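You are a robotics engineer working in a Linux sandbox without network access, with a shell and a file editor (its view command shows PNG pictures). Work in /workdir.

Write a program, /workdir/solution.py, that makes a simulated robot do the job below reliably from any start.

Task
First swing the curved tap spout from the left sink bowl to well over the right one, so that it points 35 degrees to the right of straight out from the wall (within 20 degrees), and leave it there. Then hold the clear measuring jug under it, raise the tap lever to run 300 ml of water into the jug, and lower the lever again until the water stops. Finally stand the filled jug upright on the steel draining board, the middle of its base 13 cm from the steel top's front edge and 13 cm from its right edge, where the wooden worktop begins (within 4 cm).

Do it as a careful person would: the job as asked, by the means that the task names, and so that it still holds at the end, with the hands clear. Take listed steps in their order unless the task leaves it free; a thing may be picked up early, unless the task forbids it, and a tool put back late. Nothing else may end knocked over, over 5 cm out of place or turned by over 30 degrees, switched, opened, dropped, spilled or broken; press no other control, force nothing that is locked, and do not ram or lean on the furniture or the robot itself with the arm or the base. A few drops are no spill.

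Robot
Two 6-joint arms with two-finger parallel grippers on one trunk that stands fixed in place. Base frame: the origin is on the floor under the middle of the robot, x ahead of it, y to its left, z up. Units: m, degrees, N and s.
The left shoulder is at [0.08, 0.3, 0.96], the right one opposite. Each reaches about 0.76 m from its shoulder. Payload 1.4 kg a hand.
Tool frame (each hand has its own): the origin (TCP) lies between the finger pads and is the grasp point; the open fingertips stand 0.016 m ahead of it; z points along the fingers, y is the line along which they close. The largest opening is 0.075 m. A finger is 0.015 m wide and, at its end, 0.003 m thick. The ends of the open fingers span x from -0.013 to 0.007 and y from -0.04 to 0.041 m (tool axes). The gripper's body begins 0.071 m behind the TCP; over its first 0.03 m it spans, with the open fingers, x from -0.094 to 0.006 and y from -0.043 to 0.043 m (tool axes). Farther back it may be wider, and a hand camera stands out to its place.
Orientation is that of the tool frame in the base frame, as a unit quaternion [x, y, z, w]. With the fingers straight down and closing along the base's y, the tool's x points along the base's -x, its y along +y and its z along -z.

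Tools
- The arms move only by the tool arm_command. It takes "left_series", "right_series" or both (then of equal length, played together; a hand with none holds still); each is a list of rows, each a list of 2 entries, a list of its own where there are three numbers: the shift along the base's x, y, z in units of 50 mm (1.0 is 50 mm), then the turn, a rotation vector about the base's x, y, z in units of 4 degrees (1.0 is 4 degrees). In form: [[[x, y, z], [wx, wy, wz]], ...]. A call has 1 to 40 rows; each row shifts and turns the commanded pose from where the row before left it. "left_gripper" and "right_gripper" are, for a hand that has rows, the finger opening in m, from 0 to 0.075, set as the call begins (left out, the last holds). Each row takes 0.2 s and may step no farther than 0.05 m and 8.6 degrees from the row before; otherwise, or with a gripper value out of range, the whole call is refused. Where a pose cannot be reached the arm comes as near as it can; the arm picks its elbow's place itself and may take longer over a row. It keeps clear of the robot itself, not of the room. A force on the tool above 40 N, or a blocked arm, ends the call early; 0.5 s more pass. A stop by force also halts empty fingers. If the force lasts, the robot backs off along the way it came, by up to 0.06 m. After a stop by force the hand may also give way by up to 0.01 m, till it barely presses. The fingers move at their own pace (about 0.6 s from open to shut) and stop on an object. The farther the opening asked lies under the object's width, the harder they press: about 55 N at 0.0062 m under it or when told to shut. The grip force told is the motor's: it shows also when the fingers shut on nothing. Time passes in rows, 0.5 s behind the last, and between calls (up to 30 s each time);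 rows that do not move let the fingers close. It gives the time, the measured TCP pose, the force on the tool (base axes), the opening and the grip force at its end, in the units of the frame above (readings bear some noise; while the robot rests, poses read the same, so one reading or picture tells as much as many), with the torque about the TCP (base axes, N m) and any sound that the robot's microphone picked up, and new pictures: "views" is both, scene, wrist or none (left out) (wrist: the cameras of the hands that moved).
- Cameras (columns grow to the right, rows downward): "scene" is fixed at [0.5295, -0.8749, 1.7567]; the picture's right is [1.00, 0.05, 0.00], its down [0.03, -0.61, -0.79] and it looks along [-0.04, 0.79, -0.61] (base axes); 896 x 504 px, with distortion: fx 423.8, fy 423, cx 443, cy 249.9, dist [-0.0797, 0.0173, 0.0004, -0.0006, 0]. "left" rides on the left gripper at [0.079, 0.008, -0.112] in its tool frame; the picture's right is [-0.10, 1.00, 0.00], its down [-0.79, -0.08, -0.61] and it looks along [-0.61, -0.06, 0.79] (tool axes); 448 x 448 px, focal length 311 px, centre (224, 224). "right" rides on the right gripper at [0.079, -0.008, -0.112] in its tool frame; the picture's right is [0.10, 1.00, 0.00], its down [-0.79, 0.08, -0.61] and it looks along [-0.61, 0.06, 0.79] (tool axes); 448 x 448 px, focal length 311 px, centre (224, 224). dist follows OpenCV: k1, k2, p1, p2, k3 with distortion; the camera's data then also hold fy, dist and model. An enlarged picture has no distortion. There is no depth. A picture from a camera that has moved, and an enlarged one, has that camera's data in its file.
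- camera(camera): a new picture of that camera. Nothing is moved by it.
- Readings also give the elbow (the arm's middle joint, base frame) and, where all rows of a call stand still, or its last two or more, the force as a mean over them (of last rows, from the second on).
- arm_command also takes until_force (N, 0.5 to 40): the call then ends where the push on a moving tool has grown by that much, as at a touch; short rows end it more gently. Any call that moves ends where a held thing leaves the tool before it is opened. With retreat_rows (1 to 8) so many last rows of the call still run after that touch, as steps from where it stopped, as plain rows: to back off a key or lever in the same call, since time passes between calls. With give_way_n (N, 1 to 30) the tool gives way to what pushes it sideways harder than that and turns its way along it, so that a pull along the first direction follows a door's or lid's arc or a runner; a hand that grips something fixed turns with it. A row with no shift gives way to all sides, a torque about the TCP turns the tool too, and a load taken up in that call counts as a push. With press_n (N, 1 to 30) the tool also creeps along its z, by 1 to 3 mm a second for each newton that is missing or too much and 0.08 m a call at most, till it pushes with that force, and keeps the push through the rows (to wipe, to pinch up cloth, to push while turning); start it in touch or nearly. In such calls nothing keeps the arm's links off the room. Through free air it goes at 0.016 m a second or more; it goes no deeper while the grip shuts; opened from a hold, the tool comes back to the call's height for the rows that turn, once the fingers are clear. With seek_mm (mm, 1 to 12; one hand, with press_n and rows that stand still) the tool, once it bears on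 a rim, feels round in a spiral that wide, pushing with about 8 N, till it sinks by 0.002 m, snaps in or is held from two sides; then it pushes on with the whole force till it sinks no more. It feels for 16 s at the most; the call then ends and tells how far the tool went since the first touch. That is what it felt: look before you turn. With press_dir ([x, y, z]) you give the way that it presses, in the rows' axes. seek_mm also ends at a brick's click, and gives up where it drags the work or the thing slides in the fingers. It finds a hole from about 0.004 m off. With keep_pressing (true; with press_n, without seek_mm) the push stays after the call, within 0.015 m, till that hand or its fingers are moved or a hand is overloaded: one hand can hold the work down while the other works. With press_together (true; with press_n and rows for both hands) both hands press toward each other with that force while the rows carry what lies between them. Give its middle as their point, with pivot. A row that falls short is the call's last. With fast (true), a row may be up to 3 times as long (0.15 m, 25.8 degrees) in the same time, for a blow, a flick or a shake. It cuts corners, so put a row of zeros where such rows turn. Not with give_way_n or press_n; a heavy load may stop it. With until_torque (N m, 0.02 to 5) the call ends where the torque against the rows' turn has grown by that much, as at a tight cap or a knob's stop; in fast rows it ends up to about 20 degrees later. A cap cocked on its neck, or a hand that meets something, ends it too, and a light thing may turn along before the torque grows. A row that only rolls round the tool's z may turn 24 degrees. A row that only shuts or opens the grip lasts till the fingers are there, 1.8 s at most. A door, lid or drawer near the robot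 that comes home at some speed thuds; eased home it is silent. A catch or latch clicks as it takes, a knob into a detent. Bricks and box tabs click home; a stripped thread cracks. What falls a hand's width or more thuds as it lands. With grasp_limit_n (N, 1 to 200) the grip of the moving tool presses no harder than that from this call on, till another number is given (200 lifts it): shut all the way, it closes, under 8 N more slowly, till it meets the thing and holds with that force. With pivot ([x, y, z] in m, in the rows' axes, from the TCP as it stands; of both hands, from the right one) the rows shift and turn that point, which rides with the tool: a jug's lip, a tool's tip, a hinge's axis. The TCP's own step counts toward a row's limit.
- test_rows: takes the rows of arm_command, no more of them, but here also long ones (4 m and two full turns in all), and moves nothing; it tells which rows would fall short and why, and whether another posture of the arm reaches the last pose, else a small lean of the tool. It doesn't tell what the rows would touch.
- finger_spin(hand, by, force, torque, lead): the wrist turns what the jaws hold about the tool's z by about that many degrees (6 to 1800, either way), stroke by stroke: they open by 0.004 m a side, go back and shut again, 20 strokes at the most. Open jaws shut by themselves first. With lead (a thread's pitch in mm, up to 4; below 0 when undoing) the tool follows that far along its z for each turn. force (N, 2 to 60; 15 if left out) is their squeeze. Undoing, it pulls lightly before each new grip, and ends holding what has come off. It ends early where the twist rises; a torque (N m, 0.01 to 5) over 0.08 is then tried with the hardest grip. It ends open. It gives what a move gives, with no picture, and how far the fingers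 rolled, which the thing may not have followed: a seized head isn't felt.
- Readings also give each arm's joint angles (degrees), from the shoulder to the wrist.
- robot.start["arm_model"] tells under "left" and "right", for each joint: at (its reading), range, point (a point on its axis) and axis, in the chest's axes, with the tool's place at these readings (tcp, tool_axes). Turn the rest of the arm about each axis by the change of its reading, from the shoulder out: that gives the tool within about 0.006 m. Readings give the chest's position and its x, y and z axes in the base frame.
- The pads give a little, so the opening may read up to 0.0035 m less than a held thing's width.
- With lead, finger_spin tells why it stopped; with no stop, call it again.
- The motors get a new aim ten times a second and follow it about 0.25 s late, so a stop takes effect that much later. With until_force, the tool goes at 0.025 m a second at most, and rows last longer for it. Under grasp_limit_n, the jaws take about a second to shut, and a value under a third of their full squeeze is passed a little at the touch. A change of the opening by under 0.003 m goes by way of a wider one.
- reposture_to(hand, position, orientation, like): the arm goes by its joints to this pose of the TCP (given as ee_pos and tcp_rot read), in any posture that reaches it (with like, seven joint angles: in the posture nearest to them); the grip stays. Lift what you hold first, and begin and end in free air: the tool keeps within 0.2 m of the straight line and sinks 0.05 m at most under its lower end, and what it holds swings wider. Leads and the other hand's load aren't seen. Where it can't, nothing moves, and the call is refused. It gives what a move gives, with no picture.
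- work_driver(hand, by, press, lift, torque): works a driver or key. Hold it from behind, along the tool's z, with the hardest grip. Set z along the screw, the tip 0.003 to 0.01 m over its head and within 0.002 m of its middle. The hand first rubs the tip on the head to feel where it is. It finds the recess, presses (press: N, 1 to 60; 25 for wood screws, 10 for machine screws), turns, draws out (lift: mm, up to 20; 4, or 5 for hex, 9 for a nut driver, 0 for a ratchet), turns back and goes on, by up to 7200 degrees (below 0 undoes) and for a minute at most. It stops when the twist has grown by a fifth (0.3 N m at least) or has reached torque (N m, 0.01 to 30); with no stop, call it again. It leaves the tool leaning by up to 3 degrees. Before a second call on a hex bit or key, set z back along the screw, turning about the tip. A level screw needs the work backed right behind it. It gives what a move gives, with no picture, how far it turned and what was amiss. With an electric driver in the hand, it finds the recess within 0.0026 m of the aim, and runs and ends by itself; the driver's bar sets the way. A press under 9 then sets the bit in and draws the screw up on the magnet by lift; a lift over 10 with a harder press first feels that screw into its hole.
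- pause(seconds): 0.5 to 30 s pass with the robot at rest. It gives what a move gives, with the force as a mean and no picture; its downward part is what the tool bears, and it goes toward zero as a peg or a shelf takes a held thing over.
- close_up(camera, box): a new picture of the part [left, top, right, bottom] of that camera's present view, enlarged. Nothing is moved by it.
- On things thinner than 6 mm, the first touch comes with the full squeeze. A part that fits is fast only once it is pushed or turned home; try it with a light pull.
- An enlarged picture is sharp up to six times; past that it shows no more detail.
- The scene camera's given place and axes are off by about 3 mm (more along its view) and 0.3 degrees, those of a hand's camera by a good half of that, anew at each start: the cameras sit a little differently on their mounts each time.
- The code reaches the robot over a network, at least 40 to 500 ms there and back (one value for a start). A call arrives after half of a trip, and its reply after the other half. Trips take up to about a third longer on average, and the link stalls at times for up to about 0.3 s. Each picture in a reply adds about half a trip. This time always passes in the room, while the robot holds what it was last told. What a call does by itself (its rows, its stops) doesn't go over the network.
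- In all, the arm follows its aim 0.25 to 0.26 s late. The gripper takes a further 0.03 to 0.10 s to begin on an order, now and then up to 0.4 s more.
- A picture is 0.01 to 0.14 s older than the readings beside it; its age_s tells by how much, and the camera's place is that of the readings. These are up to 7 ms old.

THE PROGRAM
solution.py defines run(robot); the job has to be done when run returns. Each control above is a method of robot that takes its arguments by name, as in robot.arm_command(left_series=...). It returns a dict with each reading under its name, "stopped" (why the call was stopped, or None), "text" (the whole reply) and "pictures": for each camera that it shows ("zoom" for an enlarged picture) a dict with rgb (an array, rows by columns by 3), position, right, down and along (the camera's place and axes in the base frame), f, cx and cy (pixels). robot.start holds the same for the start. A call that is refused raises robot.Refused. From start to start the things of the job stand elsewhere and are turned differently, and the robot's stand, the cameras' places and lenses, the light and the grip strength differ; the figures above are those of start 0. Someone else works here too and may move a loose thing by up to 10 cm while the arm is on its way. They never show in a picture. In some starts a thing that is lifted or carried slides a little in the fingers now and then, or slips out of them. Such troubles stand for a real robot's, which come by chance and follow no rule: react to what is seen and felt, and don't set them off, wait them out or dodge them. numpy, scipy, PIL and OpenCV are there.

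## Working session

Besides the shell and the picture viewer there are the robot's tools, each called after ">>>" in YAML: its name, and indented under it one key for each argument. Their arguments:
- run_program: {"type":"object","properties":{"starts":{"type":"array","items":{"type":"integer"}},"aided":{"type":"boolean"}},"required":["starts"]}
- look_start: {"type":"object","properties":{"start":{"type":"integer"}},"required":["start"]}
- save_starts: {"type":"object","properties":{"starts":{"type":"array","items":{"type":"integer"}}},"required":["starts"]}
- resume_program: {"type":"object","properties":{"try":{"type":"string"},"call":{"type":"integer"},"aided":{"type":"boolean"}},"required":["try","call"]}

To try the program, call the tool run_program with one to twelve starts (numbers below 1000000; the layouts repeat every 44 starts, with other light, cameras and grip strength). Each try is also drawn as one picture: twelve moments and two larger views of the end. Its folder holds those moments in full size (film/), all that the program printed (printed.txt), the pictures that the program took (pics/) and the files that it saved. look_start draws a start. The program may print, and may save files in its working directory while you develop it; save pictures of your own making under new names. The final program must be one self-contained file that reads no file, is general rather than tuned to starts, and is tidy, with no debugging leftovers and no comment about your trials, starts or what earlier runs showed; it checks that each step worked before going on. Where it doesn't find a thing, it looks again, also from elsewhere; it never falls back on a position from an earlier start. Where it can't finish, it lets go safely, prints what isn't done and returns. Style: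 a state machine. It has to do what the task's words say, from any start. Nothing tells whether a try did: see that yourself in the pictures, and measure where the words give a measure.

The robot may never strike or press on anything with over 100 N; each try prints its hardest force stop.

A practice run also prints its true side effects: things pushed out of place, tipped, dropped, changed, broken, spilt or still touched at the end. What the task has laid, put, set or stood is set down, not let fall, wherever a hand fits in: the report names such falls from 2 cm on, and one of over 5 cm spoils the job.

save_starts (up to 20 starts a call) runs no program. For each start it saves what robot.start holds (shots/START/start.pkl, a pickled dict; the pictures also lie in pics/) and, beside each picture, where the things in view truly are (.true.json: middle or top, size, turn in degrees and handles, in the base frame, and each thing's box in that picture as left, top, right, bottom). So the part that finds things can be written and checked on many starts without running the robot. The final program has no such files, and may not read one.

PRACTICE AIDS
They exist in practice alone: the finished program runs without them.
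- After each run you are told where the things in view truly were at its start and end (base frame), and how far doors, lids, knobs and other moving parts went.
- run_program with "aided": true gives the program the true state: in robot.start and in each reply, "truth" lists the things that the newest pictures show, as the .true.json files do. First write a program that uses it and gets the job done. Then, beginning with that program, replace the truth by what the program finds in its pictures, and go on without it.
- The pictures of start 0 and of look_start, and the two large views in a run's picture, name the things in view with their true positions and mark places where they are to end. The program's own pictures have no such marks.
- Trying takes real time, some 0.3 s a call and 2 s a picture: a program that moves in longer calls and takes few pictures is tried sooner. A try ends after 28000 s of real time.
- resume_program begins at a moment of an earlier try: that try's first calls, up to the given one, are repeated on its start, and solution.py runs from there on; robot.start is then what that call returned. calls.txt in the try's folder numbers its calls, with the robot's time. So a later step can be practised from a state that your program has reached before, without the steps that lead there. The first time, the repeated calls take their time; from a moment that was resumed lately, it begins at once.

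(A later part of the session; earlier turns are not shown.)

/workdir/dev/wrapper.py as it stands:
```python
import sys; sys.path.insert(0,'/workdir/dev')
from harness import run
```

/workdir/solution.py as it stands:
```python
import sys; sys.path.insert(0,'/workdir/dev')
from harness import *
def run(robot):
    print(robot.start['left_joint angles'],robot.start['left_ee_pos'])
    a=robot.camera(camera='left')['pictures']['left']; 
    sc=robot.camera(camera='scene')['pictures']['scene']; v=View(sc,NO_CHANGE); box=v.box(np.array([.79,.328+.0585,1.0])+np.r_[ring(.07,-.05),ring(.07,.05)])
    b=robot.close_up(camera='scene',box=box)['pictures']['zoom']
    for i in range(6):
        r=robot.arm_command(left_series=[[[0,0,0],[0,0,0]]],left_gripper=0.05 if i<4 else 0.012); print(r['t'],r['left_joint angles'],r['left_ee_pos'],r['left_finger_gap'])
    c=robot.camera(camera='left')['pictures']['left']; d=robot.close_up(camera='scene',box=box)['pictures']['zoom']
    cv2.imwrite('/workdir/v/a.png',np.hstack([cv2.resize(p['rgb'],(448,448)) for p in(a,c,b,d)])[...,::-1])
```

View /workdir/v/a.png

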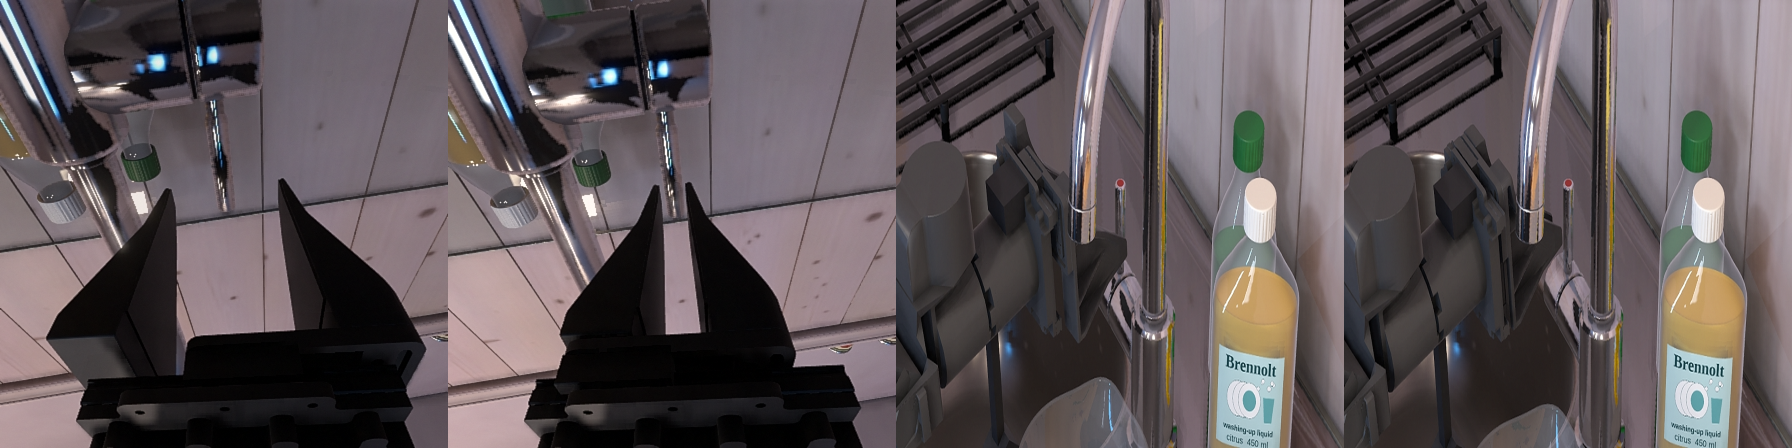

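```bash
cd /workdir && cp dev/wrapper.py solution.py && ls . src dev runs && wc -l src/*.py dev/*.py && cat src/10_geometry.py
```

```text
.:
__pycache__
build.py
dev
geo.py
job.py
job_v1.py
lg.sh
mont.py
pics
runs
shots
solution.py
src
src_v1
start0
t1.py
t10.py
t11.py
t12.py
t13.py
t14.py
t15.py
t16.py
t17.py
t18.py
t19.py
t2.py
t20.py
t21.py
t22.py
t23.py
t24.py
t25.py
t26.py
t27.py
t28.py
t29.py
t3.py
t4.py
t5.py
t6.py
t7.py
t8.py
t9.py
tab.py
v

dev:
__pycache__
aided1.py
devlib.py
exp1.py
harness.py
held_013_start4.pkl
held_013_start6.pkl
jugm.py
k12.pkl
k14.pkl
k19.pkl
k23.pkl
k26.pkl
k28.pkl
kin.py
kit.pkl
tapm.py
tools.py
v22.pkl
v26.pkl
vis.py
w25.pkl
wrapper.py

runs:
002_start1
005_start0
005_start21
005_start22
005_start39
006_start1
006_start12
006_start15
006_start16
006_start17
006_start2
006_start23
006_start3
006_start31
006_start4
006_start43
006_start8
007_start17
008_start17
009_start17
010_start17
011_start17
012_start17
013_start1
013_start4
013_start6
014_start1
015_start1
015_start11
015_start15
015_start22
015_start28
015_start3
015_start7
015_start8
016_start1
016_start10
016_start15
016_start7
017_start1
017_start15
017_start4
017_start6
018_start1
019_start1

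src:
10_geometry.py
20_arm.py
30_vision.py
40_job.py
   68 src/10_geometry.py
  210 src/20_arm.py
  381 src/30_vision.py
  512 src/40_job.py
   30 dev/aided1.py
   47 dev/devlib.py
   30 dev/exp1.py
   53 dev/harness.py
   26 dev/jugm.py
   39 dev/kin.py
   59 dev/tapm.py
   31 dev/tools.py
  135 dev/vis.py
    2 dev/wrapper.py
 1623 total
"""Swings the spout over the right bowl, runs 300 ml into the measuring jug and stands it on the draining board."""
import itertools
from collections import Counter, namedtuple

import cv2
import numpy as np
from scipy.ndimage import gaussian_filter1d, maximum_filter1d
from scipy.spatial.transform import Rotation

# ---------------------------------------------------------------- geometry (m, degrees)

UP = np.array([0.0, 0.0, 1.0])


class Pose(namedtuple("Pose", "p R")):
    """A place p and axes R (as columns)."""

    def __matmul__(self, other):
        return Pose(self.p + self.R @ other.p, self.R @ other.R)

    def inverse(self):
        return Pose(-self.R.T @ self.p, self.R.T)

    def place(self, points):
        return np.asarray(points) @ self.R.T + self.p

    def shifted(self, shift):
        return Pose(self.p + shift, self.R)

    def turned(self, rotation_vector, about):
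        turn = rotation(rotation_vector)
        return Pose(about + turn @ (self.p - about), turn @ self.R)

    def towards(self, other, part):
        return Pose(self.p + part * (other.p - self.p), rotation(part * turn_between(self, other)) @ self.R)


def rotation(vector):
    return Rotation.from_rotvec(np.radians(vector)).as_matrix()


def turn_between(a, b):
    return np.degrees(Rotation.from_matrix(b.R @ a.R.T).as_rotvec())


def heading(azimuth):
    return np.array([np.cos(np.radians(azimuth)), np.sin(np.radians(azimuth)), 0.0])


def azimuth_of(vector):
    return np.degrees(np.arctan2(vector[1], vector[0]))


def wrap(angle):
    return (angle + 180) % 360 - 180


def upright(position, azimuth):
    return Pose(np.asarray(position, float), rotation(azimuth * UP))


def hand_pose(position, azimuth, dip):
    """Fingers pointing along the azimuth and dip degrees down, closing level, with the hand's camera below them."""
    z = heading(azimuth) * np.cos(np.radians(dip)) - UP * np.sin(np.radians(dip))
    y = heading(azimuth + 90)
    return Pose(np.asarray(position, float), np.c_[np.cross(y, z), y, z])
```

```bash
cd /workdir && cat src/20_arm.py
```

```text
# ---------------------------------------------------------------- the arms

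MOUNT = {"left": np.array([0.06, 0.3, 0.96]), "right": np.array([0.06, -0.3, 0.96])}
SHOULDER, UPPER_ARM, FOREARM, WRIST, ELBOW_BEND = 0.02, 0.264, 0.2522, 0.074, 13.74
TCP_FROM_WRIST = np.array([0.0438, 0.0, 0.1664])
JOINT_LOW = np.array([-148.0, -60.0, 23.0, -88.0, -88.0, -118.0])
JOINT_HIGH = np.array([148.0, 118.0, 170.0, 88.0, 88.0, 118.0])
JOINT_STIFFNESS = np.array([80.0, 80.0, 80.0, 40.0, 10.0, 10.0])  # N m per radian
LEAST_BEND = 13.0  # a straighter elbow can't be steered
WIDE_OPEN = 0.075
FINGER = np.array([[0.008, 0, 0.017], [0.008, 0.004, 0.017], [-0.013, 0, 0.017], [0.007, 0.026, -0.056],
                   [0.007, 0, -0.07], [0.007, 0.026, -0.07], [-0.09, 0, -0.07]])
GRIPPER_FACE = np.array([[0.007, y, z] for y in (-0.1, 0.1) for z in (-0.062, -0.12)])


def joints_for(pose, least_bend=0.0):
    """The joint angles for a pose that is given from the arm's mount; beyond reach, those of the stretched arm."""
    wrist = pose.place(-TCP_FROM_WRIST)
    yaw = azimuth_of(wrist)
    out, side, z = heading(yaw), heading(yaw + 90), pose.R[:, 2]
    lean = np.arctan2(z @ out, z[2]) % (2 * np.pi)
    r, h = wrist @ out - WRIST * np.sin(lean) - SHOULDER, wrist[2] - WRIST * np.cos(lean)
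    cosine = (r * r + h * h - UPPER_ARM**2 - FOREARM**2) / (2 * UPPER_ARM * FOREARM)
    bend = np.arccos(np.clip(cosine, -1, np.cos(np.radians(least_bend))))
    lift = np.degrees(np.arctan2(r, h) - np.arctan2(FOREARM * np.sin(bend), UPPER_ARM + FOREARM * np.cos(bend)))
    elbow = np.degrees(bend) + ELBOW_BEND
    x = out * np.cos(lean) - UP * np.sin(lean)
    roll = np.degrees(np.arctan2(pose.R[:, 0] @ np.cross(z, x), pose.R[:, 0] @ x))
    return np.array([yaw, lift, elbow, wrap(np.degrees(lean) - lift - elbow), np.degrees(np.arcsin(z @ side)), roll])


def chain(q):
    """The tool's pose from the arm's mount, and its shift (m) and turn (radians) for a radian of each joint, as rows."""
    out, side = heading(q[0]), heading(q[0] + 90)
    leans = np.radians([q[1], q[1] + q[2] - ELBOW_BEND, q[1] + q[2] + q[3]])
    links = np.outer(np.sin(leans), out) + np.outer(np.cos(leans), UP)
    points = np.cumsum([0 * UP, SHOULDER * out, *(links.T * [UPPER_ARM, FOREARM, WRIST]).T, 0 * UP], axis=0)
    x = np.cross(side, links[2])
    R = np.c_[x, side, links[2]] @ rotation([-q[4], 0, 0]) @ rotation([0, 0, q[5]])
    tool, axes = Pose(points[-1] + R @ TCP_FROM_WRIST, R), np.array([UP, side, side, side, -x, R[:, 2]])
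    return tool, np.c_[np.cross(axes, tool.p - points), axes]


class Trouble(Exception):
    """A step that can't be done."""


class Stopped(Exception):
    """A move of that arm ended early."""

    def __init__(self, arm):
        self.arm = arm


class Link:
    """The robot, with its newest readings."""

    def __init__(self, robot):
        self.robot, self.readings, self.arms = robot, robot.start, []

    def call(self, control, **arguments):
        try:
            reply = getattr(self.robot, control)(**arguments)
        except self.robot.Refused as refusal:
            raise Trouble(f"{control} was refused: {refusal}") from refusal
        if "left_ee_pos" in reply:
            self.readings = reply
        return reply


class Arm:
    """One arm. Its poses are those that the hand truly has in the sink's frame, as far as its camera has shown."""

    def __init__(self, link, side, sink):
        self.link, self.side = link, side
        link.arms.append(self)
        self.mount = MOUNT[side] - sink
        self.offsets = np.zeros(6)  # the true joint angles less those read
        self.load = None  # a weight (N) and its centre in the tool frame
        self.told = self.read_joints
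        # The covariance of offsets and mount. The readings are about right where the hand begins, which ties the two.
        effects = np.c_[np.eye(6), -chain(self.told)[1][:, :3]] * np.radians(np.repeat([0.5, 3.0], 3))[:, None]
        self.first_doubt = self.doubt = effects.T @ effects + np.diag(np.repeat([0.0, 0.0, 0.005], 3) ** 2)

    def reading(self, name):
        return self.link.readings[f"{self.side}_{name}"]

    @property
    def gap(self):
        return self.reading("finger_gap")

    @property
    def read_pose(self):
        return Pose(np.array(self.reading("ee_pos")), Rotation.from_quat(self.reading("tcp_rot")).as_matrix())

    @property
    def read_joints(self):
        return joints_for(self.read_pose.shifted(-MOUNT[self.side]))

    @property
    def pose(self):
        return self.pose_at(self.read_joints)

    @property
    def aim(self):
        """Where the hand would be if its joints had no friction."""
        return self.pose_at(self.told + self.sag(self.told + self.sag(self.told)))

    def pose_at(self, q):
        return chain(q + self.offsets)[0].shifted(self.mount)

    def joints(self, pose, least_bend=LEAST_BEND):
        return joints_for(pose.shifted(-self.mount), least_bend) - self.offsets

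    def sag(self, q):
        """How far the load bends the soft joints."""
        if self.load is None:
            return np.zeros(6)
        (tool, motion), (weight, centre) = chain(q + self.offsets), self.load
        return np.degrees(motion @ np.r_[-weight * UP, np.cross(tool.R @ centre, -weight * UP)] / JOINT_STIFFNESS)

    def order_for(self, pose):
        q = self.joints(pose)
        return q - self.sag(q)

    def bearing(self, point):
        return azimuth_of(point - self.mount)

    def ease(self, pose):
        """How far inside its range the arm is at this pose, in degrees; below zero it can't be reached."""
        q, wrist = self.joints(pose, 0.0), pose.place(-TCP_FROM_WRIST) - self.mount
        bend = q[2] + self.offsets[2] - ELBOW_BEND
        return min((q - JOINT_LOW).min(), (JOINT_HIGH - q).min(), bend - LEAST_BEND, 400 * (np.hypot(*wrist[:2]) - 0.13))

    def learn(self, seen):
        """A Kalman step for the offsets and the mount: the hand was seen at this pose, by things about 0.3 m ahead."""
        doubt = self.doubt + np.diag(np.repeat([np.radians(0.15), np.radians(0.3), 0.0015], 3) ** 2)
        blur = np.diag(np.repeat([0.0012, np.radians(0.2)], 3))
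        blur[:3, 3:] = np.cross(seen.R @ [-0.09, 0.0, 0.29], blur[3:, 3:]).T
        offsets, mount, change = self.offsets, self.mount, np.zeros(9)
        for _ in range(3):
            motion = np.r_[chain(self.read_joints + self.offsets)[1], np.eye(6)[:3]].T
            miss = np.r_[seen.p - self.pose.p, np.radians(turn_between(self.pose, seen))] + motion @ change
            if miss @ np.linalg.solve(motion @ doubt @ motion.T + blur @ blur.T, miss) > 40:
                doubt = doubt + self.first_doubt
            gain = doubt @ motion.T @ np.linalg.inv(motion @ doubt @ motion.T + blur @ blur.T)
            change = gain @ miss
            self.offsets, self.mount = offsets + np.degrees(change[:6]), mount + change[6:]
        self.doubt = doubt - gain @ motion @ doubt

    def follow(self, orders, grip=None):
        """Plays the joint angles as rows."""
        options = {} if grip is None else {f"{self.side}_gripper": grip}
        for first in range(0, len(orders), 40):
            part = [self.told, *np.clip(orders[first:first + 40], JOINT_LOW, JOINT_HIGH)]
            poses = [chain(q)[0] for q in part]
            rows = [[((b.p - a.p) / 0.05).tolist(), (turn_between(a, b) / 4).tolist()] for a, b in zip(poses, poses[1:])]
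            reply = self.link.call("arm_command", **{f"{self.side}_series": rows}, **options)
            self.told = part[-1]
            if reply["stopped"] or any("out of reach" in name for name in reply):
                for arm in self.link.arms if reply["stopped"] else [self]:
                    arm.told = arm.read_joints - arm.sag(arm.read_joints)
                raise Stopped(self)

    def trace(self, order_at, step, **options):
        """Follows the joint angles order_at(0..1) from where the arm was told to be, at about step m a row."""
        lag = self.told - order_at(0.0)
        path = np.clip([order_at(t) + (1 - t) * lag for t in np.linspace(0, 1, 61)], JOINT_LOW, JOINT_HIGH)
        poses = [chain(q)[0] for q in path]
        ways = [max(np.linalg.norm(b.p - a.p), 0.006 * np.linalg.norm(turn_between(a, b))) for a, b in zip(poses, poses[1:])]
        along = np.r_[0, np.cumsum(np.maximum(ways, 0.005 * np.abs(np.diff(path, axis=0)).max(1)))]
        times = np.linspace(0, 1, int(1.3 * along[-1] / step) + 3)[1:]
        eased = along[-1] * (times - 0.3 * np.sin(2 * np.pi * times) / (2 * np.pi))
        self.follow(np.stack([np.interp(eased, along, joint) for joint in path.T], -1), **options)

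    def move(self, pose_at, step, **options):
        self.trace(lambda t: self.order_for(pose_at(t)), step, **options)

    def glide(self, pose, step=0.025, **options):
        """Takes the tool to the pose along a straight line."""
        start = self.aim
        self.move(lambda t: start.towards(pose, t), step, **options)

    def swing(self, pose, step=0.035, **options):
        """Takes the tool to the pose with all joints turning evenly."""
        self.trace(lambda t, end=self.order_for(pose): end, step, **options)

    def settle(self, pose, within=0.004):
        """Asks for more until the tool, which friction holds back, is at the pose."""
        for _ in range(3):
            if not within < np.linalg.norm(self.pose_at(self.joints(pose)).p - self.pose.p) < 0.06:
                break
            order = self.told + self.joints(pose) - self.read_joints
            order = joints_for(chain(order)[0], LEAST_BEND - 3)
            self.trace(lambda t: order, 0.02)

        self.follow([self.told] * 3, grip=opening)

    def view(self, box=None):
        """A new picture of the hand's camera, or of a part of it, with the hand itself left out."""
        if box is None:
            picture = self.link.call("camera", camera=self.side)["pictures"][self.side]
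        else:
            picture = self.link.call("close_up", camera=self.side, box=box)["pictures"]["zoom"]
        view, hand = View(picture, self.pose @ self.read_pose.inverse()), self.pose
        for side in 1, -1:
            view.hide(hand.place((FINGER + [0, self.gap / 2, 0]) * [1, side, 1]))
        view.hide(hand.place(GRIPPER_FACE))
        return view
```

```bash
cd /workdir && cat src/30_vision.py
```

```text
# ---------------------------------------------------------------- fitting outlines to pictures

SUB = 5  # points on each piece of an outline


class View:
    """A picture with its camera (axes: right, down, along); pixel centres lie at whole numbers."""

    def __init__(self, picture, correction):
        axes = np.c_[picture["right"], picture["down"], picture["along"]]
        self.camera = correction @ Pose(np.array(picture["position"], float), Rotation.from_matrix(axes).as_matrix())
        self.focal = np.array([picture["f"], picture.get("fy", picture["f"])])
        self.centre = np.array([picture["cx"], picture["cy"]]) - 0.5
        self.distortion = picture.get("dist")
        self.tone = cv2.GaussianBlur(np.sqrt(picture["rgb"].astype(np.float32) + 8), (0, 0), 0.6)
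        self.size = np.array(self.tone.shape[1::-1])
        self.hidden = np.zeros(self.tone.shape[:2], np.uint8)

    def pixels(self, points):
        seen = (points - self.camera.p) @ self.camera.R
        flat = seen[..., :2] / np.maximum(seen[..., 2:], 1e-3)
        if self.distortion is not None:
            k1, k2, p1, p2, k3 = self.distortion
            r = np.minimum((flat * flat).sum(-1, keepdims=True), 2.0)
            flat = flat * (1 + r * (k1 + r * (k2 + r * k3)) + 2 * (flat @ [p2, p1])[..., None]) + r * [p2, p1]
        return flat * self.focal + self.centre

    def shows(self, pixels):
        inside = np.all((pixels >= 1) & (pixels <= self.size - 2), -1)
        return inside & (sample(self.hidden, pixels, cv2.INTER_NEAREST) == 0)

    def near(self, pieces, margin):
        """Which pieces lie in the picture or within a margin (pixels) of it."""
        middle = self.pixels(pieces[:, SUB // 2])
        return np.all((middle > -margin) & (middle < self.size + margin), 1)

    def box(self, points):
        """A square part of the picture that holds the points, as far as they are in it."""
        pixels = np.clip(self.pixels(points), 0, self.size)
        side = int(np.clip(np.ptp(pixels, axis=0).max(), 75, self.size.min()))
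        corner = np.clip((pixels.min(0) + pixels.max(0) - side) / 2, 0, self.size - side).astype(int)
        return [*corner.tolist(), *(corner + side).tolist()]

    def hide(self, corners):
        hull = cv2.convexHull(self.pixels(corners).astype(np.int32))
        cv2.fillConvexPoly(self.hidden, hull, 1)
        cv2.polylines(self.hidden, [hull], True, 1, int(self.focal[0] / 45))


def sample(image, pixels, method=cv2.INTER_LINEAR):
    return cv2.remap(image, np.ascontiguousarray(pixels, np.float32), None, method, borderMode=cv2.BORDER_REPLICATE)


def split(line, count):
    """Cuts a polyline into that many pieces of SUB points each."""
    line = np.asarray(line, float)
    along = np.r_[0, np.cumsum(np.linalg.norm(np.diff(line, axis=0), axis=1))]
    at = (np.arange(count * SUB) + 0.5) / (count * SUB) * along[-1]
    return np.stack([np.interp(at, along, line[:, k]) for k in range(3)], -1).reshape(count, SUB, 3)


def normals(pieces):
    along = np.gradient(pieces, axis=-2)
    along /= np.linalg.norm(along, axis=-1, keepdims=True) + 1e-9
    return along[..., ::-1] * [-1, 1]


def edge_profiles(view, pieces, reach, sigma):
    """The strength of edges and thin lines across each piece, from -reach to reach pixels; zero where nothing is seen."""
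    steps = np.arange(-reach - 4, reach + 5)
    at = pieces[:, :, None] + steps[:, None] * normals(pieces)[:, :, None]
    tone = sample(view.tone, at.reshape(-1, len(steps), 2)).reshape(len(pieces), SUB, len(steps), 3).mean(1)
    tone -= tone.mean(1, keepdims=True)
    slope, curve = (gaussian_filter1d(tone, sigma, axis=1, order=order, truncate=5) for order in (1, 2))
    edge = np.sqrt((slope**2 + 1.5 * (sigma * curve) ** 2).mean(-1))
    seen = view.shows(at[:, SUB // 2])
    if not seen.any():
        return np.zeros((len(pieces), 2 * reach + 1))
    edge /= edge + 2.5 * np.percentile(edge[seen], 30) + gaussian_filter1d(edge, 4 * sigma, axis=1) + 1e-6
    return np.where(seen, edge - np.median(edge[seen]), 0)[:, 4:-4]


def fit(view, outline_at, start, spread, reaches, expected=None, sigma=1.0, tries=800):
    """The parameters x at which the pieces outline_at(x) lie best on the picture's edges, and how well they do.

    They are expected within about spread of expected. Each round takes the pieces' shifts as linear in x
    and narrows a random search from its reach (pixels) down to a fraction of a pixel."""
    random = np.random.default_rng(0)
    x, spread, middle = np.array(start, float), np.array(spread, float), SUB // 2
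    expected = x if expected is None else np.array(expected, float)
    for reach in reaches:
        pieces = outline_at(x)
        across = normals(pieces)[:, middle]
        shift = np.stack([((outline_at(x + d) - pieces)[:, middle] * across).sum(-1) for d in np.diag(spread / 100)]) * 100
        edges = edge_profiles(view, pieces, reach, sigma)
        seen = edges.any(1) & (np.abs(shift).max(0) < 1000)
        if seen.sum() < 8:
            return x, 0.0
        edges, shift = edges[seen], shift[:, seen]
        stiffness, rows = shift @ shift.T * len(x) / len(edges), np.arange(len(edges)) * (2 * reach + 2)
        best = np.zeros((1, len(x)))
        for width in np.geomspace(0.7 * reach, 0.25, 12):
            table = edges
            if width > 1.5:
                table = gaussian_filter1d(maximum_filter1d(edges, 2 * int(width / 3) + 1, axis=1), width / 6 + 0.3, axis=1)
            table = np.c_[table, table[:, -1]]
            table[:, [0, -2, -1]] = np.median(table)
            jump = np.linalg.cholesky(np.linalg.inv(np.eye(len(x)) + stiffness / width**2))
            trial = np.r_[best, best[random.integers(len(best), size=tries)] + random.standard_normal((tries, len(x))) @ jump.T]
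            part, whole = np.modf(np.clip(trial @ shift + reach, 0, 2 * reach))
            index = whole.astype(int) + rows
            gain = (table.flat[index] * (1 - part) + table.flat[index + 1] * part).sum(1)
            order = np.argsort(0.125 * ((trial + (x - expected) / spread) ** 2).sum(1) - gain)
            best = trial[order[:max(3, int(tries / 25 * min(1, width / 3)))]]
        x = x + best[0] * spread
    pieces = outline_at(x)
    shown = view.shows(pieces)[:, middle].sum()
    return x, edge_profiles(view, pieces, 12, sigma)[:, 12].sum() / max(shown, 0.25 * len(pieces))


def agreement(view, candidates, blur):
    """How well each candidate's pieces (given by their two ends) run along the edges that lie near them."""
    gx, gy = (cv2.Sobel(view.tone, cv2.CV_32F, dx, 1 - dx) for dx in (1, 0))
    field = np.dstack([(gx * gx - gy * gy).sum(-1), (2 * gx * gy).sum(-1), (gx * gx + gy * gy).sum(-1)])
    field = cv2.GaussianBlur(field, (0, 0), 1.0)
    energy = field[..., 2]
    scale = energy + 4 * np.percentile(energy, 30) + 0.5 * cv2.GaussianBlur(energy, (0, 0), 5) + 1e-6
    field = cv2.GaussianBlur(field[..., :2] * ((view.hidden == 0) / scale)[..., None], (0, 0), blur)
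    scores = []
    for some in np.array_split(candidates, len(candidates) // 500 + 1):
        ends = view.pixels(some)
        along, middles = ends[..., 1, :] - ends[..., 0, :], ends.mean(-2)
        dx, dy = along[..., 0], along[..., 1]
        found = sample(field, middles) * (view.shows(middles) / (dx * dx + dy * dy + 1e-9))[..., None]
        scores.append((found[..., 0] * (dy * dy - dx * dx) - found[..., 1] * 2 * dx * dy).mean(-1))
    return np.concatenate(scores)


def search(view, pieces, about, spread, seed=0, tries=3000):
    """A coarse shift and turn (6 numbers, within about spread) that lays the pieces along the picture's edges."""
    random = np.random.default_rng(seed)
    ends = random.permutation(pieces[view.near(pieces, 40)])[:160, [0, -1]].reshape(-1, 3) - about
    best = np.zeros((1, 6))
    for width, blur in (1.2, 9.0), (0.5, 6.0), (0.2, 4.0), (0.08, 2.5), (0.04, 1.5):
        trial = best[random.integers(len(best), size=tries)] + width * random.standard_normal((tries, 6))
        turns = Rotation.from_rotvec(np.radians(trial[:, 3:] * spread[3:])).as_matrix()
        moved = ends @ turns.transpose(0, 2, 1) + about + trial[:, None, :3] * spread[:3]
        score = agreement(view, moved.reshape(tries, -1, 2, 3), blur)
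        best = trial[np.argsort(0.005 * score.max() * (trial**2).sum(1) - score)[:tries // 100]]
    return best[0] * spread


def fit_shape(view, shape, place, start, spread, reaches, expected=None):
    """The parameters x at which shape(eye), put at the pose place(x), lies best on the edges, and how well it does."""
    def pieces_at(x):
        pose = place(x)
        return pose.place(shape(pose.inverse().place(view.camera.p)))

    keep = view.near(pieces_at(np.array(start, float)), 20)
    if keep.sum() < 8:
        return start, 0.0
    return fit(view, lambda x: view.pixels(pieces_at(x)[keep]), start, spread, reaches, expected)


def fit_rigid(view, shape, pose, about, spread, reaches=(8, 4), start=np.zeros(6)):
    """The pose, near the given one, that fits the shape best, and the quality. It turns about a point of its own frame."""
    x, quality = fit_shape(view, shape, lambda x: pose @ nudge(x, about), start, spread, reaches, np.zeros(6))
    return pose @ nudge(x, about), quality


def nudge(x, about):
    """The motion that turns by x[3:6] about a point and shifts by x[:3]."""
    return Pose(x[:3], np.eye(3)).turned(x[3:6], about + x[:3])


# ---------------------------------------------------------------- shapes of the things

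def tube(centre, u, w, eye, taper=0.0):
    """The two outlines, seen from the eye, of a tube along centre whose cross-sections have the half axes u and w."""
    u, w, sight = np.broadcast_to(u, centre.shape), np.broadcast_to(w, centre.shape), eye - centre
    axis = np.cross(u, w)
    axis = axis / np.linalg.norm(axis, axis=1, keepdims=True)
    a, b = (sight * u).sum(1) / (u * u).sum(1), (sight * w).sum(1) / (w * w).sum(1)
    width = 1 + taper * (sight * axis).sum(1) / np.linalg.norm(u, axis=1)
    facing, half = np.arctan2(b, a), np.arccos(np.clip(width / np.hypot(a, b), -1, 1))
    return [centre + np.cos(at)[:, None] * u + np.sin(at)[:, None] * w for at in (facing + half, facing - half)]


def ring(radius, z, first=0.0, last=360.0):
    at = np.radians(np.linspace(first, last, 73))
    return np.c_[radius * np.cos(at), radius * np.sin(at), 0 * at + z]


def rounded_box(x0, x1, y0, y1, radius, z):
    corners = [(x1 - radius, y1 - radius), (x0 + radius, y1 - radius), (x0 + radius, y0 + radius), (x1 - radius, y0 + radius)]
    line = np.concatenate([ring(radius, z, 90 * k, 90 * k + 90) + [x, y, 0] for k, (x, y) in enumerate(corners)])
    return np.r_[line, line[:1]]


# The sink unit, in its own frame: the base's axes, with the origin on the floor under the tap.
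AHEAD, LEFT = np.eye(3)[:2]
BOARD_Z = 0.897
STEEL_FRONT, STEEL_RIGHT = -0.485, -0.678
SPOUT_REACH = 0.149
LEVER_PIVOT = np.array([0.0, 0.0585, 0.96])
COUNTER = np.concatenate([
    split(rounded_box(-0.3585, 0.0326, -0.3325, -0.0155, 0.089, BOARD_Z), 40),
    split(rounded_box(-0.3623, 0.0223, 0.0198, 0.345, 0.089, BOARD_Z), 40),
    split([[-0.474, -1.0, 0.9], [-0.474, 0.7, 0.9]], 40),
    split([[0.1584, -1.0, 0.9017], [0.1584, 0.7, 0.9017]], 40),
    split([[-0.47, -0.6804, 0.9], [0.14, -0.6804, 0.9]], 20)])
WALL = np.concatenate([
    *(split([[0.16, y, 0.92], [0.16, y, 1.5]], 14) for y in 0.1311 * np.arange(-8, 6) - 0.0202),
    split([[0.1572, -0.68, 1.1866], [0.1572, 0.7, 1.1866]], 50),
    split([[0.1568, -1.0, 1.531], [0.1568, 0.7, 1.531]], 30)])


def spout_shape(eye, angle):
    """The swan neck, swung that many degrees to the right."""
    out, bend = -heading(angle), np.radians(np.r_[0, np.linspace(0, 180, 19), 180])
    across = np.outer(np.sin(bend), UP) - np.outer(np.cos(bend), out)
    centre = SPOUT_REACH / 2 * (out + across) + 1.1754 * UP
    centre[[0, -1], 2] = 1.0, 1.1524
    mouth, facing = SPOUT_REACH * out, azimuth_of(eye - SPOUT_REACH * out)
    lines = tube(centre, 0.0106 * across, 0.0106 * np.cross(UP, out), eye)
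    return np.concatenate([*(split(line, 28) for line in lines), split(ring(0.0106, 1.1524, facing - 80, facing + 80) + mouth, 3)])


def mixer_shape(eye):
    """The tap's body, its side barrel and the shut lever."""
    facing, rising = azimuth_of(eye), azimuth_of((eye - LEVER_PIVOT)[[0, 2]])
    body = tube(np.outer([0.91, 0.99], UP), 0.0204 * AHEAD, 0.0204 * LEFT, eye)
    barrel = tube(np.outer([0.025, 0.0763], LEFT) + 0.96 * UP, 0.0185 * UP, 0.0185 * AHEAD, eye)
    lever = tube(np.outer([0.025, 0.0756], UP) + LEVER_PIVOT, 0.0038 * AHEAD, 0.0038 * LEFT, eye)
    seams = [ring(0.0185, y, rising - 75, rising + 75)[:, [0, 2, 1]] + 0.96 * UP for y in (0.0515, 0.0763)]
    return np.concatenate([split(line, 4) for line in (*body, *barrel, *lever, *seams, ring(0.0204, 0.99, facing - 80, facing + 80))])


def kitchen_shape(eye):
    riser = tube(np.outer([1.0, 1.17], UP), 0.0106 * AHEAD, 0.0106 * LEFT, eye)
    return np.concatenate([COUNTER, WALL, mixer_shape(eye), *(split(line, 10) for line in riser)])


# The jug, in its own frame: the origin in the middle of its base, x toward the handle.
JUG_HEIGHT, JUG_RADIUS, JUG_TAPER = 0.1445, 0.0505, 0.0625
JUG_FLOOR, JUG_WALL = 0.0047, 0.0018
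MARKS = np.array([0.0216, 0.0376, 0.0532, 0.068, 0.082, 0.0957, 0.1087, 0.121])  # one for each 125 ml
HANDLE_MIDDLE = np.array([0.096, 0.0, 0.097])
HANDLE_LINE = split([[0.0937, 0, 0.0423], *(ring(0.0172, 0, 0, 90)[:, [0, 2, 1]] + [0.0798, 0, 0.1157]), [0.06, 0, 0.132]], 14)
RIM = ring(1.0, 0.0) * (0.0595 + 0.0122 * np.exp(-((np.linspace(-180, 180, 73) / 17) ** 2)))[:, None] + JUG_HEIGHT * UP
SCALE = np.concatenate([split(ring(JUG_RADIUS + JUG_TAPER * z, z, -113, (-102, -95)[k % 2]), 1) for k, z in enumerate(MARKS)])


def wall_shape(eye):
    heights = np.linspace(0.008, 0.135, 8)[:, None]
    radii = JUG_RADIUS + JUG_TAPER * heights
    return np.concatenate([split(line, 14) for line in tube(heights * UP, radii * AHEAD, radii * LEFT, eye, JUG_TAPER)])


def handle_shape(eye):
    """An oval bar that leaves the wall under the rim, bends down and ends free in a round tip."""
    centre, half_axes = HANDLE_LINE.reshape(-1, 3), np.array([0.006, 0.011, 0.0114])
    across = np.cross(LEFT, np.gradient(centre, axis=0))
    across /= np.linalg.norm(across, axis=1, keepdims=True)
    sight = (eye - centre[0]) / half_axes
    sideways, arc = np.cross(sight, UP), np.linspace(0, np.pi, 19)
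    axes = [axis / np.linalg.norm(axis) for axis in (sideways, np.cross(sight, sideways))]
    tip = centre[0] + np.c_[np.cos(arc), np.sin(arc)] @ axes * half_axes
    lines = tube(centre, half_axes[0] * across, half_axes[1] * LEFT, eye)
    return np.concatenate([*(line.reshape(-1, SUB, 3) for line in lines), split(tip, 6)])


def beaker_shape(eye, rim=ring(0.0595, JUG_HEIGHT)):
    """The standing jug without its handle, with the ring in which it touches the board."""
    return np.r_[split(rim, 48), split(ring(0.0507, 0.0026), 32), split(ring(0.04, 0.0), 24), wall_shape(eye)]


def jug_shape(eye):
    return np.r_[beaker_shape(eye, RIM), handle_shape(eye), SCALE]


def held_shape(eye, wet):
    """The jug as the hand that holds it sees it. Water hides the far side of the base and fills the floor's corner."""
    floor = ring(0.049, JUG_FLOOR, -75, 75) if wet else ring(0.048, 0.006, -75, 75)
    base = split(ring(0.0507, 0.0026, -75, 75), 16) if wet else split(ring(0.0507, 0.0026), 36)
    return np.r_[base, split(floor, 16), wall_shape(eye), handle_shape(eye), SCALE]


def surface_shape(level, up):
    """The edge of the water that stands at that level on the jug's axis; up is given in the jug's frame."""
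    out = ring(1.0, 0.0)
    slope = -out @ up / up[2]
    radius = (JUG_RADIUS - JUG_WALL + JUG_TAPER * level) / (1 - JUG_TAPER * slope)
    return split(out * radius[:, None] + np.outer(level + slope * radius, UP), 48)


def level_of(volume):
    return np.interp(volume, 125.0 * np.arange(len(MARKS) + 1), np.r_[JUG_FLOOR, MARKS])


# ---------------------------------------------------------------- finding the things

NO_CHANGE = Pose(np.zeros(3), np.eye(3))


def best_of(findings):
    return max(findings, key=lambda finding: finding[1])


def grid(xs, ys, z):
    return np.stack(np.meshgrid(xs, ys, [z]), -1).reshape(-1, 3)


def find_sink(view):
    """The pose of the sink unit as the scene camera sees it, and the quality of the fit."""
    places = grid(np.arange(0.55, 1.0, 0.01), np.arange(-0.6, 0.7, 0.01), 0.0)
    score = agreement(view, COUNTER[::2, [0, -1]] + places[:, None, None], 1.5)
    warmth = np.clip(5 * (view.tone[..., 0] - view.tone[..., 2]) / view.tone.mean(-1), 0, 1)
    for wooden, ys in (1, np.linspace(-0.76, -0.7, 4)), (-1, np.linspace(-0.66, -0.52, 4)):
        patch = grid(np.linspace(-0.42, 0.1, 6), ys, 0.9)
        score += 0.3 * wooden * sample(warmth, view.pixels(patch + places[:, None])).mean(-1)
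    spread = np.array([0.015, 0.015, 0.003, 0.25, 0.25, 0.25])
    sink = upright(places[np.argmax(score)], 0)
    return fit_rigid(view, lambda eye: np.r_[COUNTER, WALL], sink, view.camera.p - sink.p, spread, (10, 4, 3))


def find_kitchen(view, hand, shift, turn, searches):
    """Where a hand's camera sees the kitchen, if the hand is within about shift and turn of its place, and the quality."""
    spread = np.repeat([shift, turn], 3)
    starts = [np.zeros(6), *(search(view, kitchen_shape(view.camera.p), hand, spread, seed) for seed in range(searches))]
    return best_of(fit_rigid(view, kitchen_shape, NO_CHANGE, hand, spread, (12, 4), start) for start in starts)


def find_spout(view):
    """The spout's angle and the quality of the fit."""
    eye, angles = view.camera.p, np.arange(-70.0, 71.0)
    score = agreement(view, np.array([spout_shape(eye, angle)[:, [0, -1]] for angle in angles]), 2.5)
    x, quality = fit(view, lambda x: view.pixels(spout_shape(eye, x[3]) + x[:3]),
                     [0, 0, 0, angles[np.argmax(score)]], [0.001, 0.001, 0.001, 2.0], (12, 6))
    return x[3], quality


def fit_seat(view, gripped, seat, wet):
    """How the jug has moved from the pose at which it was to be gripped, and the quality of the fit.

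    The pads keep the handle in their plane, where it can slide and tip; it can also turn a little about itself."""
    spread, expected = np.array([0.0015, 0.0005, 0.002, 0.4, 1.2, 1.5]), seat * [1, 0, 1, 0, 1, 0.5]
    return best_of(fit_shape(view, lambda eye: held_shape(eye, wet), lambda x: gripped @ nudge(x, HANDLE_MIDDLE),
                             seat + [0, 0, slide, 0, 0, 0], spread, (14, 5), expected) for slide in (0, -0.004, -0.008))


def find_volume(view, jug, expected, spread):
    """The water (ml) in a held jug, which is expected within about spread, and how clearly its surface shows."""
    volumes = np.arange(max(expected - 3 * spread, 25), max(expected + 3 * spread, 50), 1.0)
    edges = np.array([jug.place(surface_shape(level_of(volume), jug.R[2]))[:, [0, -1]] for volume in volumes])
    near, far = agreement(view, edges[:, np.r_[:10, 38:48]], 1.0), agreement(view, edges[:, 14:34], 1.5)
    from_above = view.camera.p[2] > edges[..., 2].mean((1, 2))
    clearness = np.where(from_above, 0.6 * near + 0.4 * far, near)
    best = np.argmax(clearness - 0.02 * ((volumes - expected) / spread) ** 2)
    return volumes[best], clearness[best]


def fit_standing_jug(view, jug, shift=0.004, turn=4.0):
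    return fit_rigid(view, jug_shape, jug, 0 * UP, np.array([shift, shift, 0.0015, 0.5, 0.5, turn]), (14, 5))


def find_jug(view, xs, ys):
    """The pose of the jug, standing somewhere in that area, and the quality of the fit."""
    eye, places = view.camera.p, grid(np.arange(*xs, 0.005), np.arange(*ys, 0.005), BOARD_Z)
    blur = 0.003 * view.focal[0] / np.linalg.norm(eye - places.mean(0))
    outline = beaker_shape(eye - places.mean(0))[::2, [0, -1]]
    score, found = agreement(view, outline + places[:, None, None], blur), []
    for _ in range(3):
        place = places[np.argmax(score)]
        score[np.linalg.norm(places - place, axis=1) < 0.015] = -1
        spread = np.array([0.005, 0.005, 0.0015, 0.5, 0.5, 0.1])
        place = fit_rigid(view, beaker_shape, upright(place, 0), 0 * UP, spread, (14,))[0].p
        jugs = [upright([*place[:2], BOARD_Z], azimuth) for azimuth in range(0, 360, 3)]
        turned = np.array([jug.place(jug_shape(jug.inverse().place(eye))[:, [0, -1]]) for jug in jugs])
        found.append(fit_standing_jug(view, jugs[np.argmax(agreement(view, turned, 0.6 * blur))]))
    return best_of(found)
```

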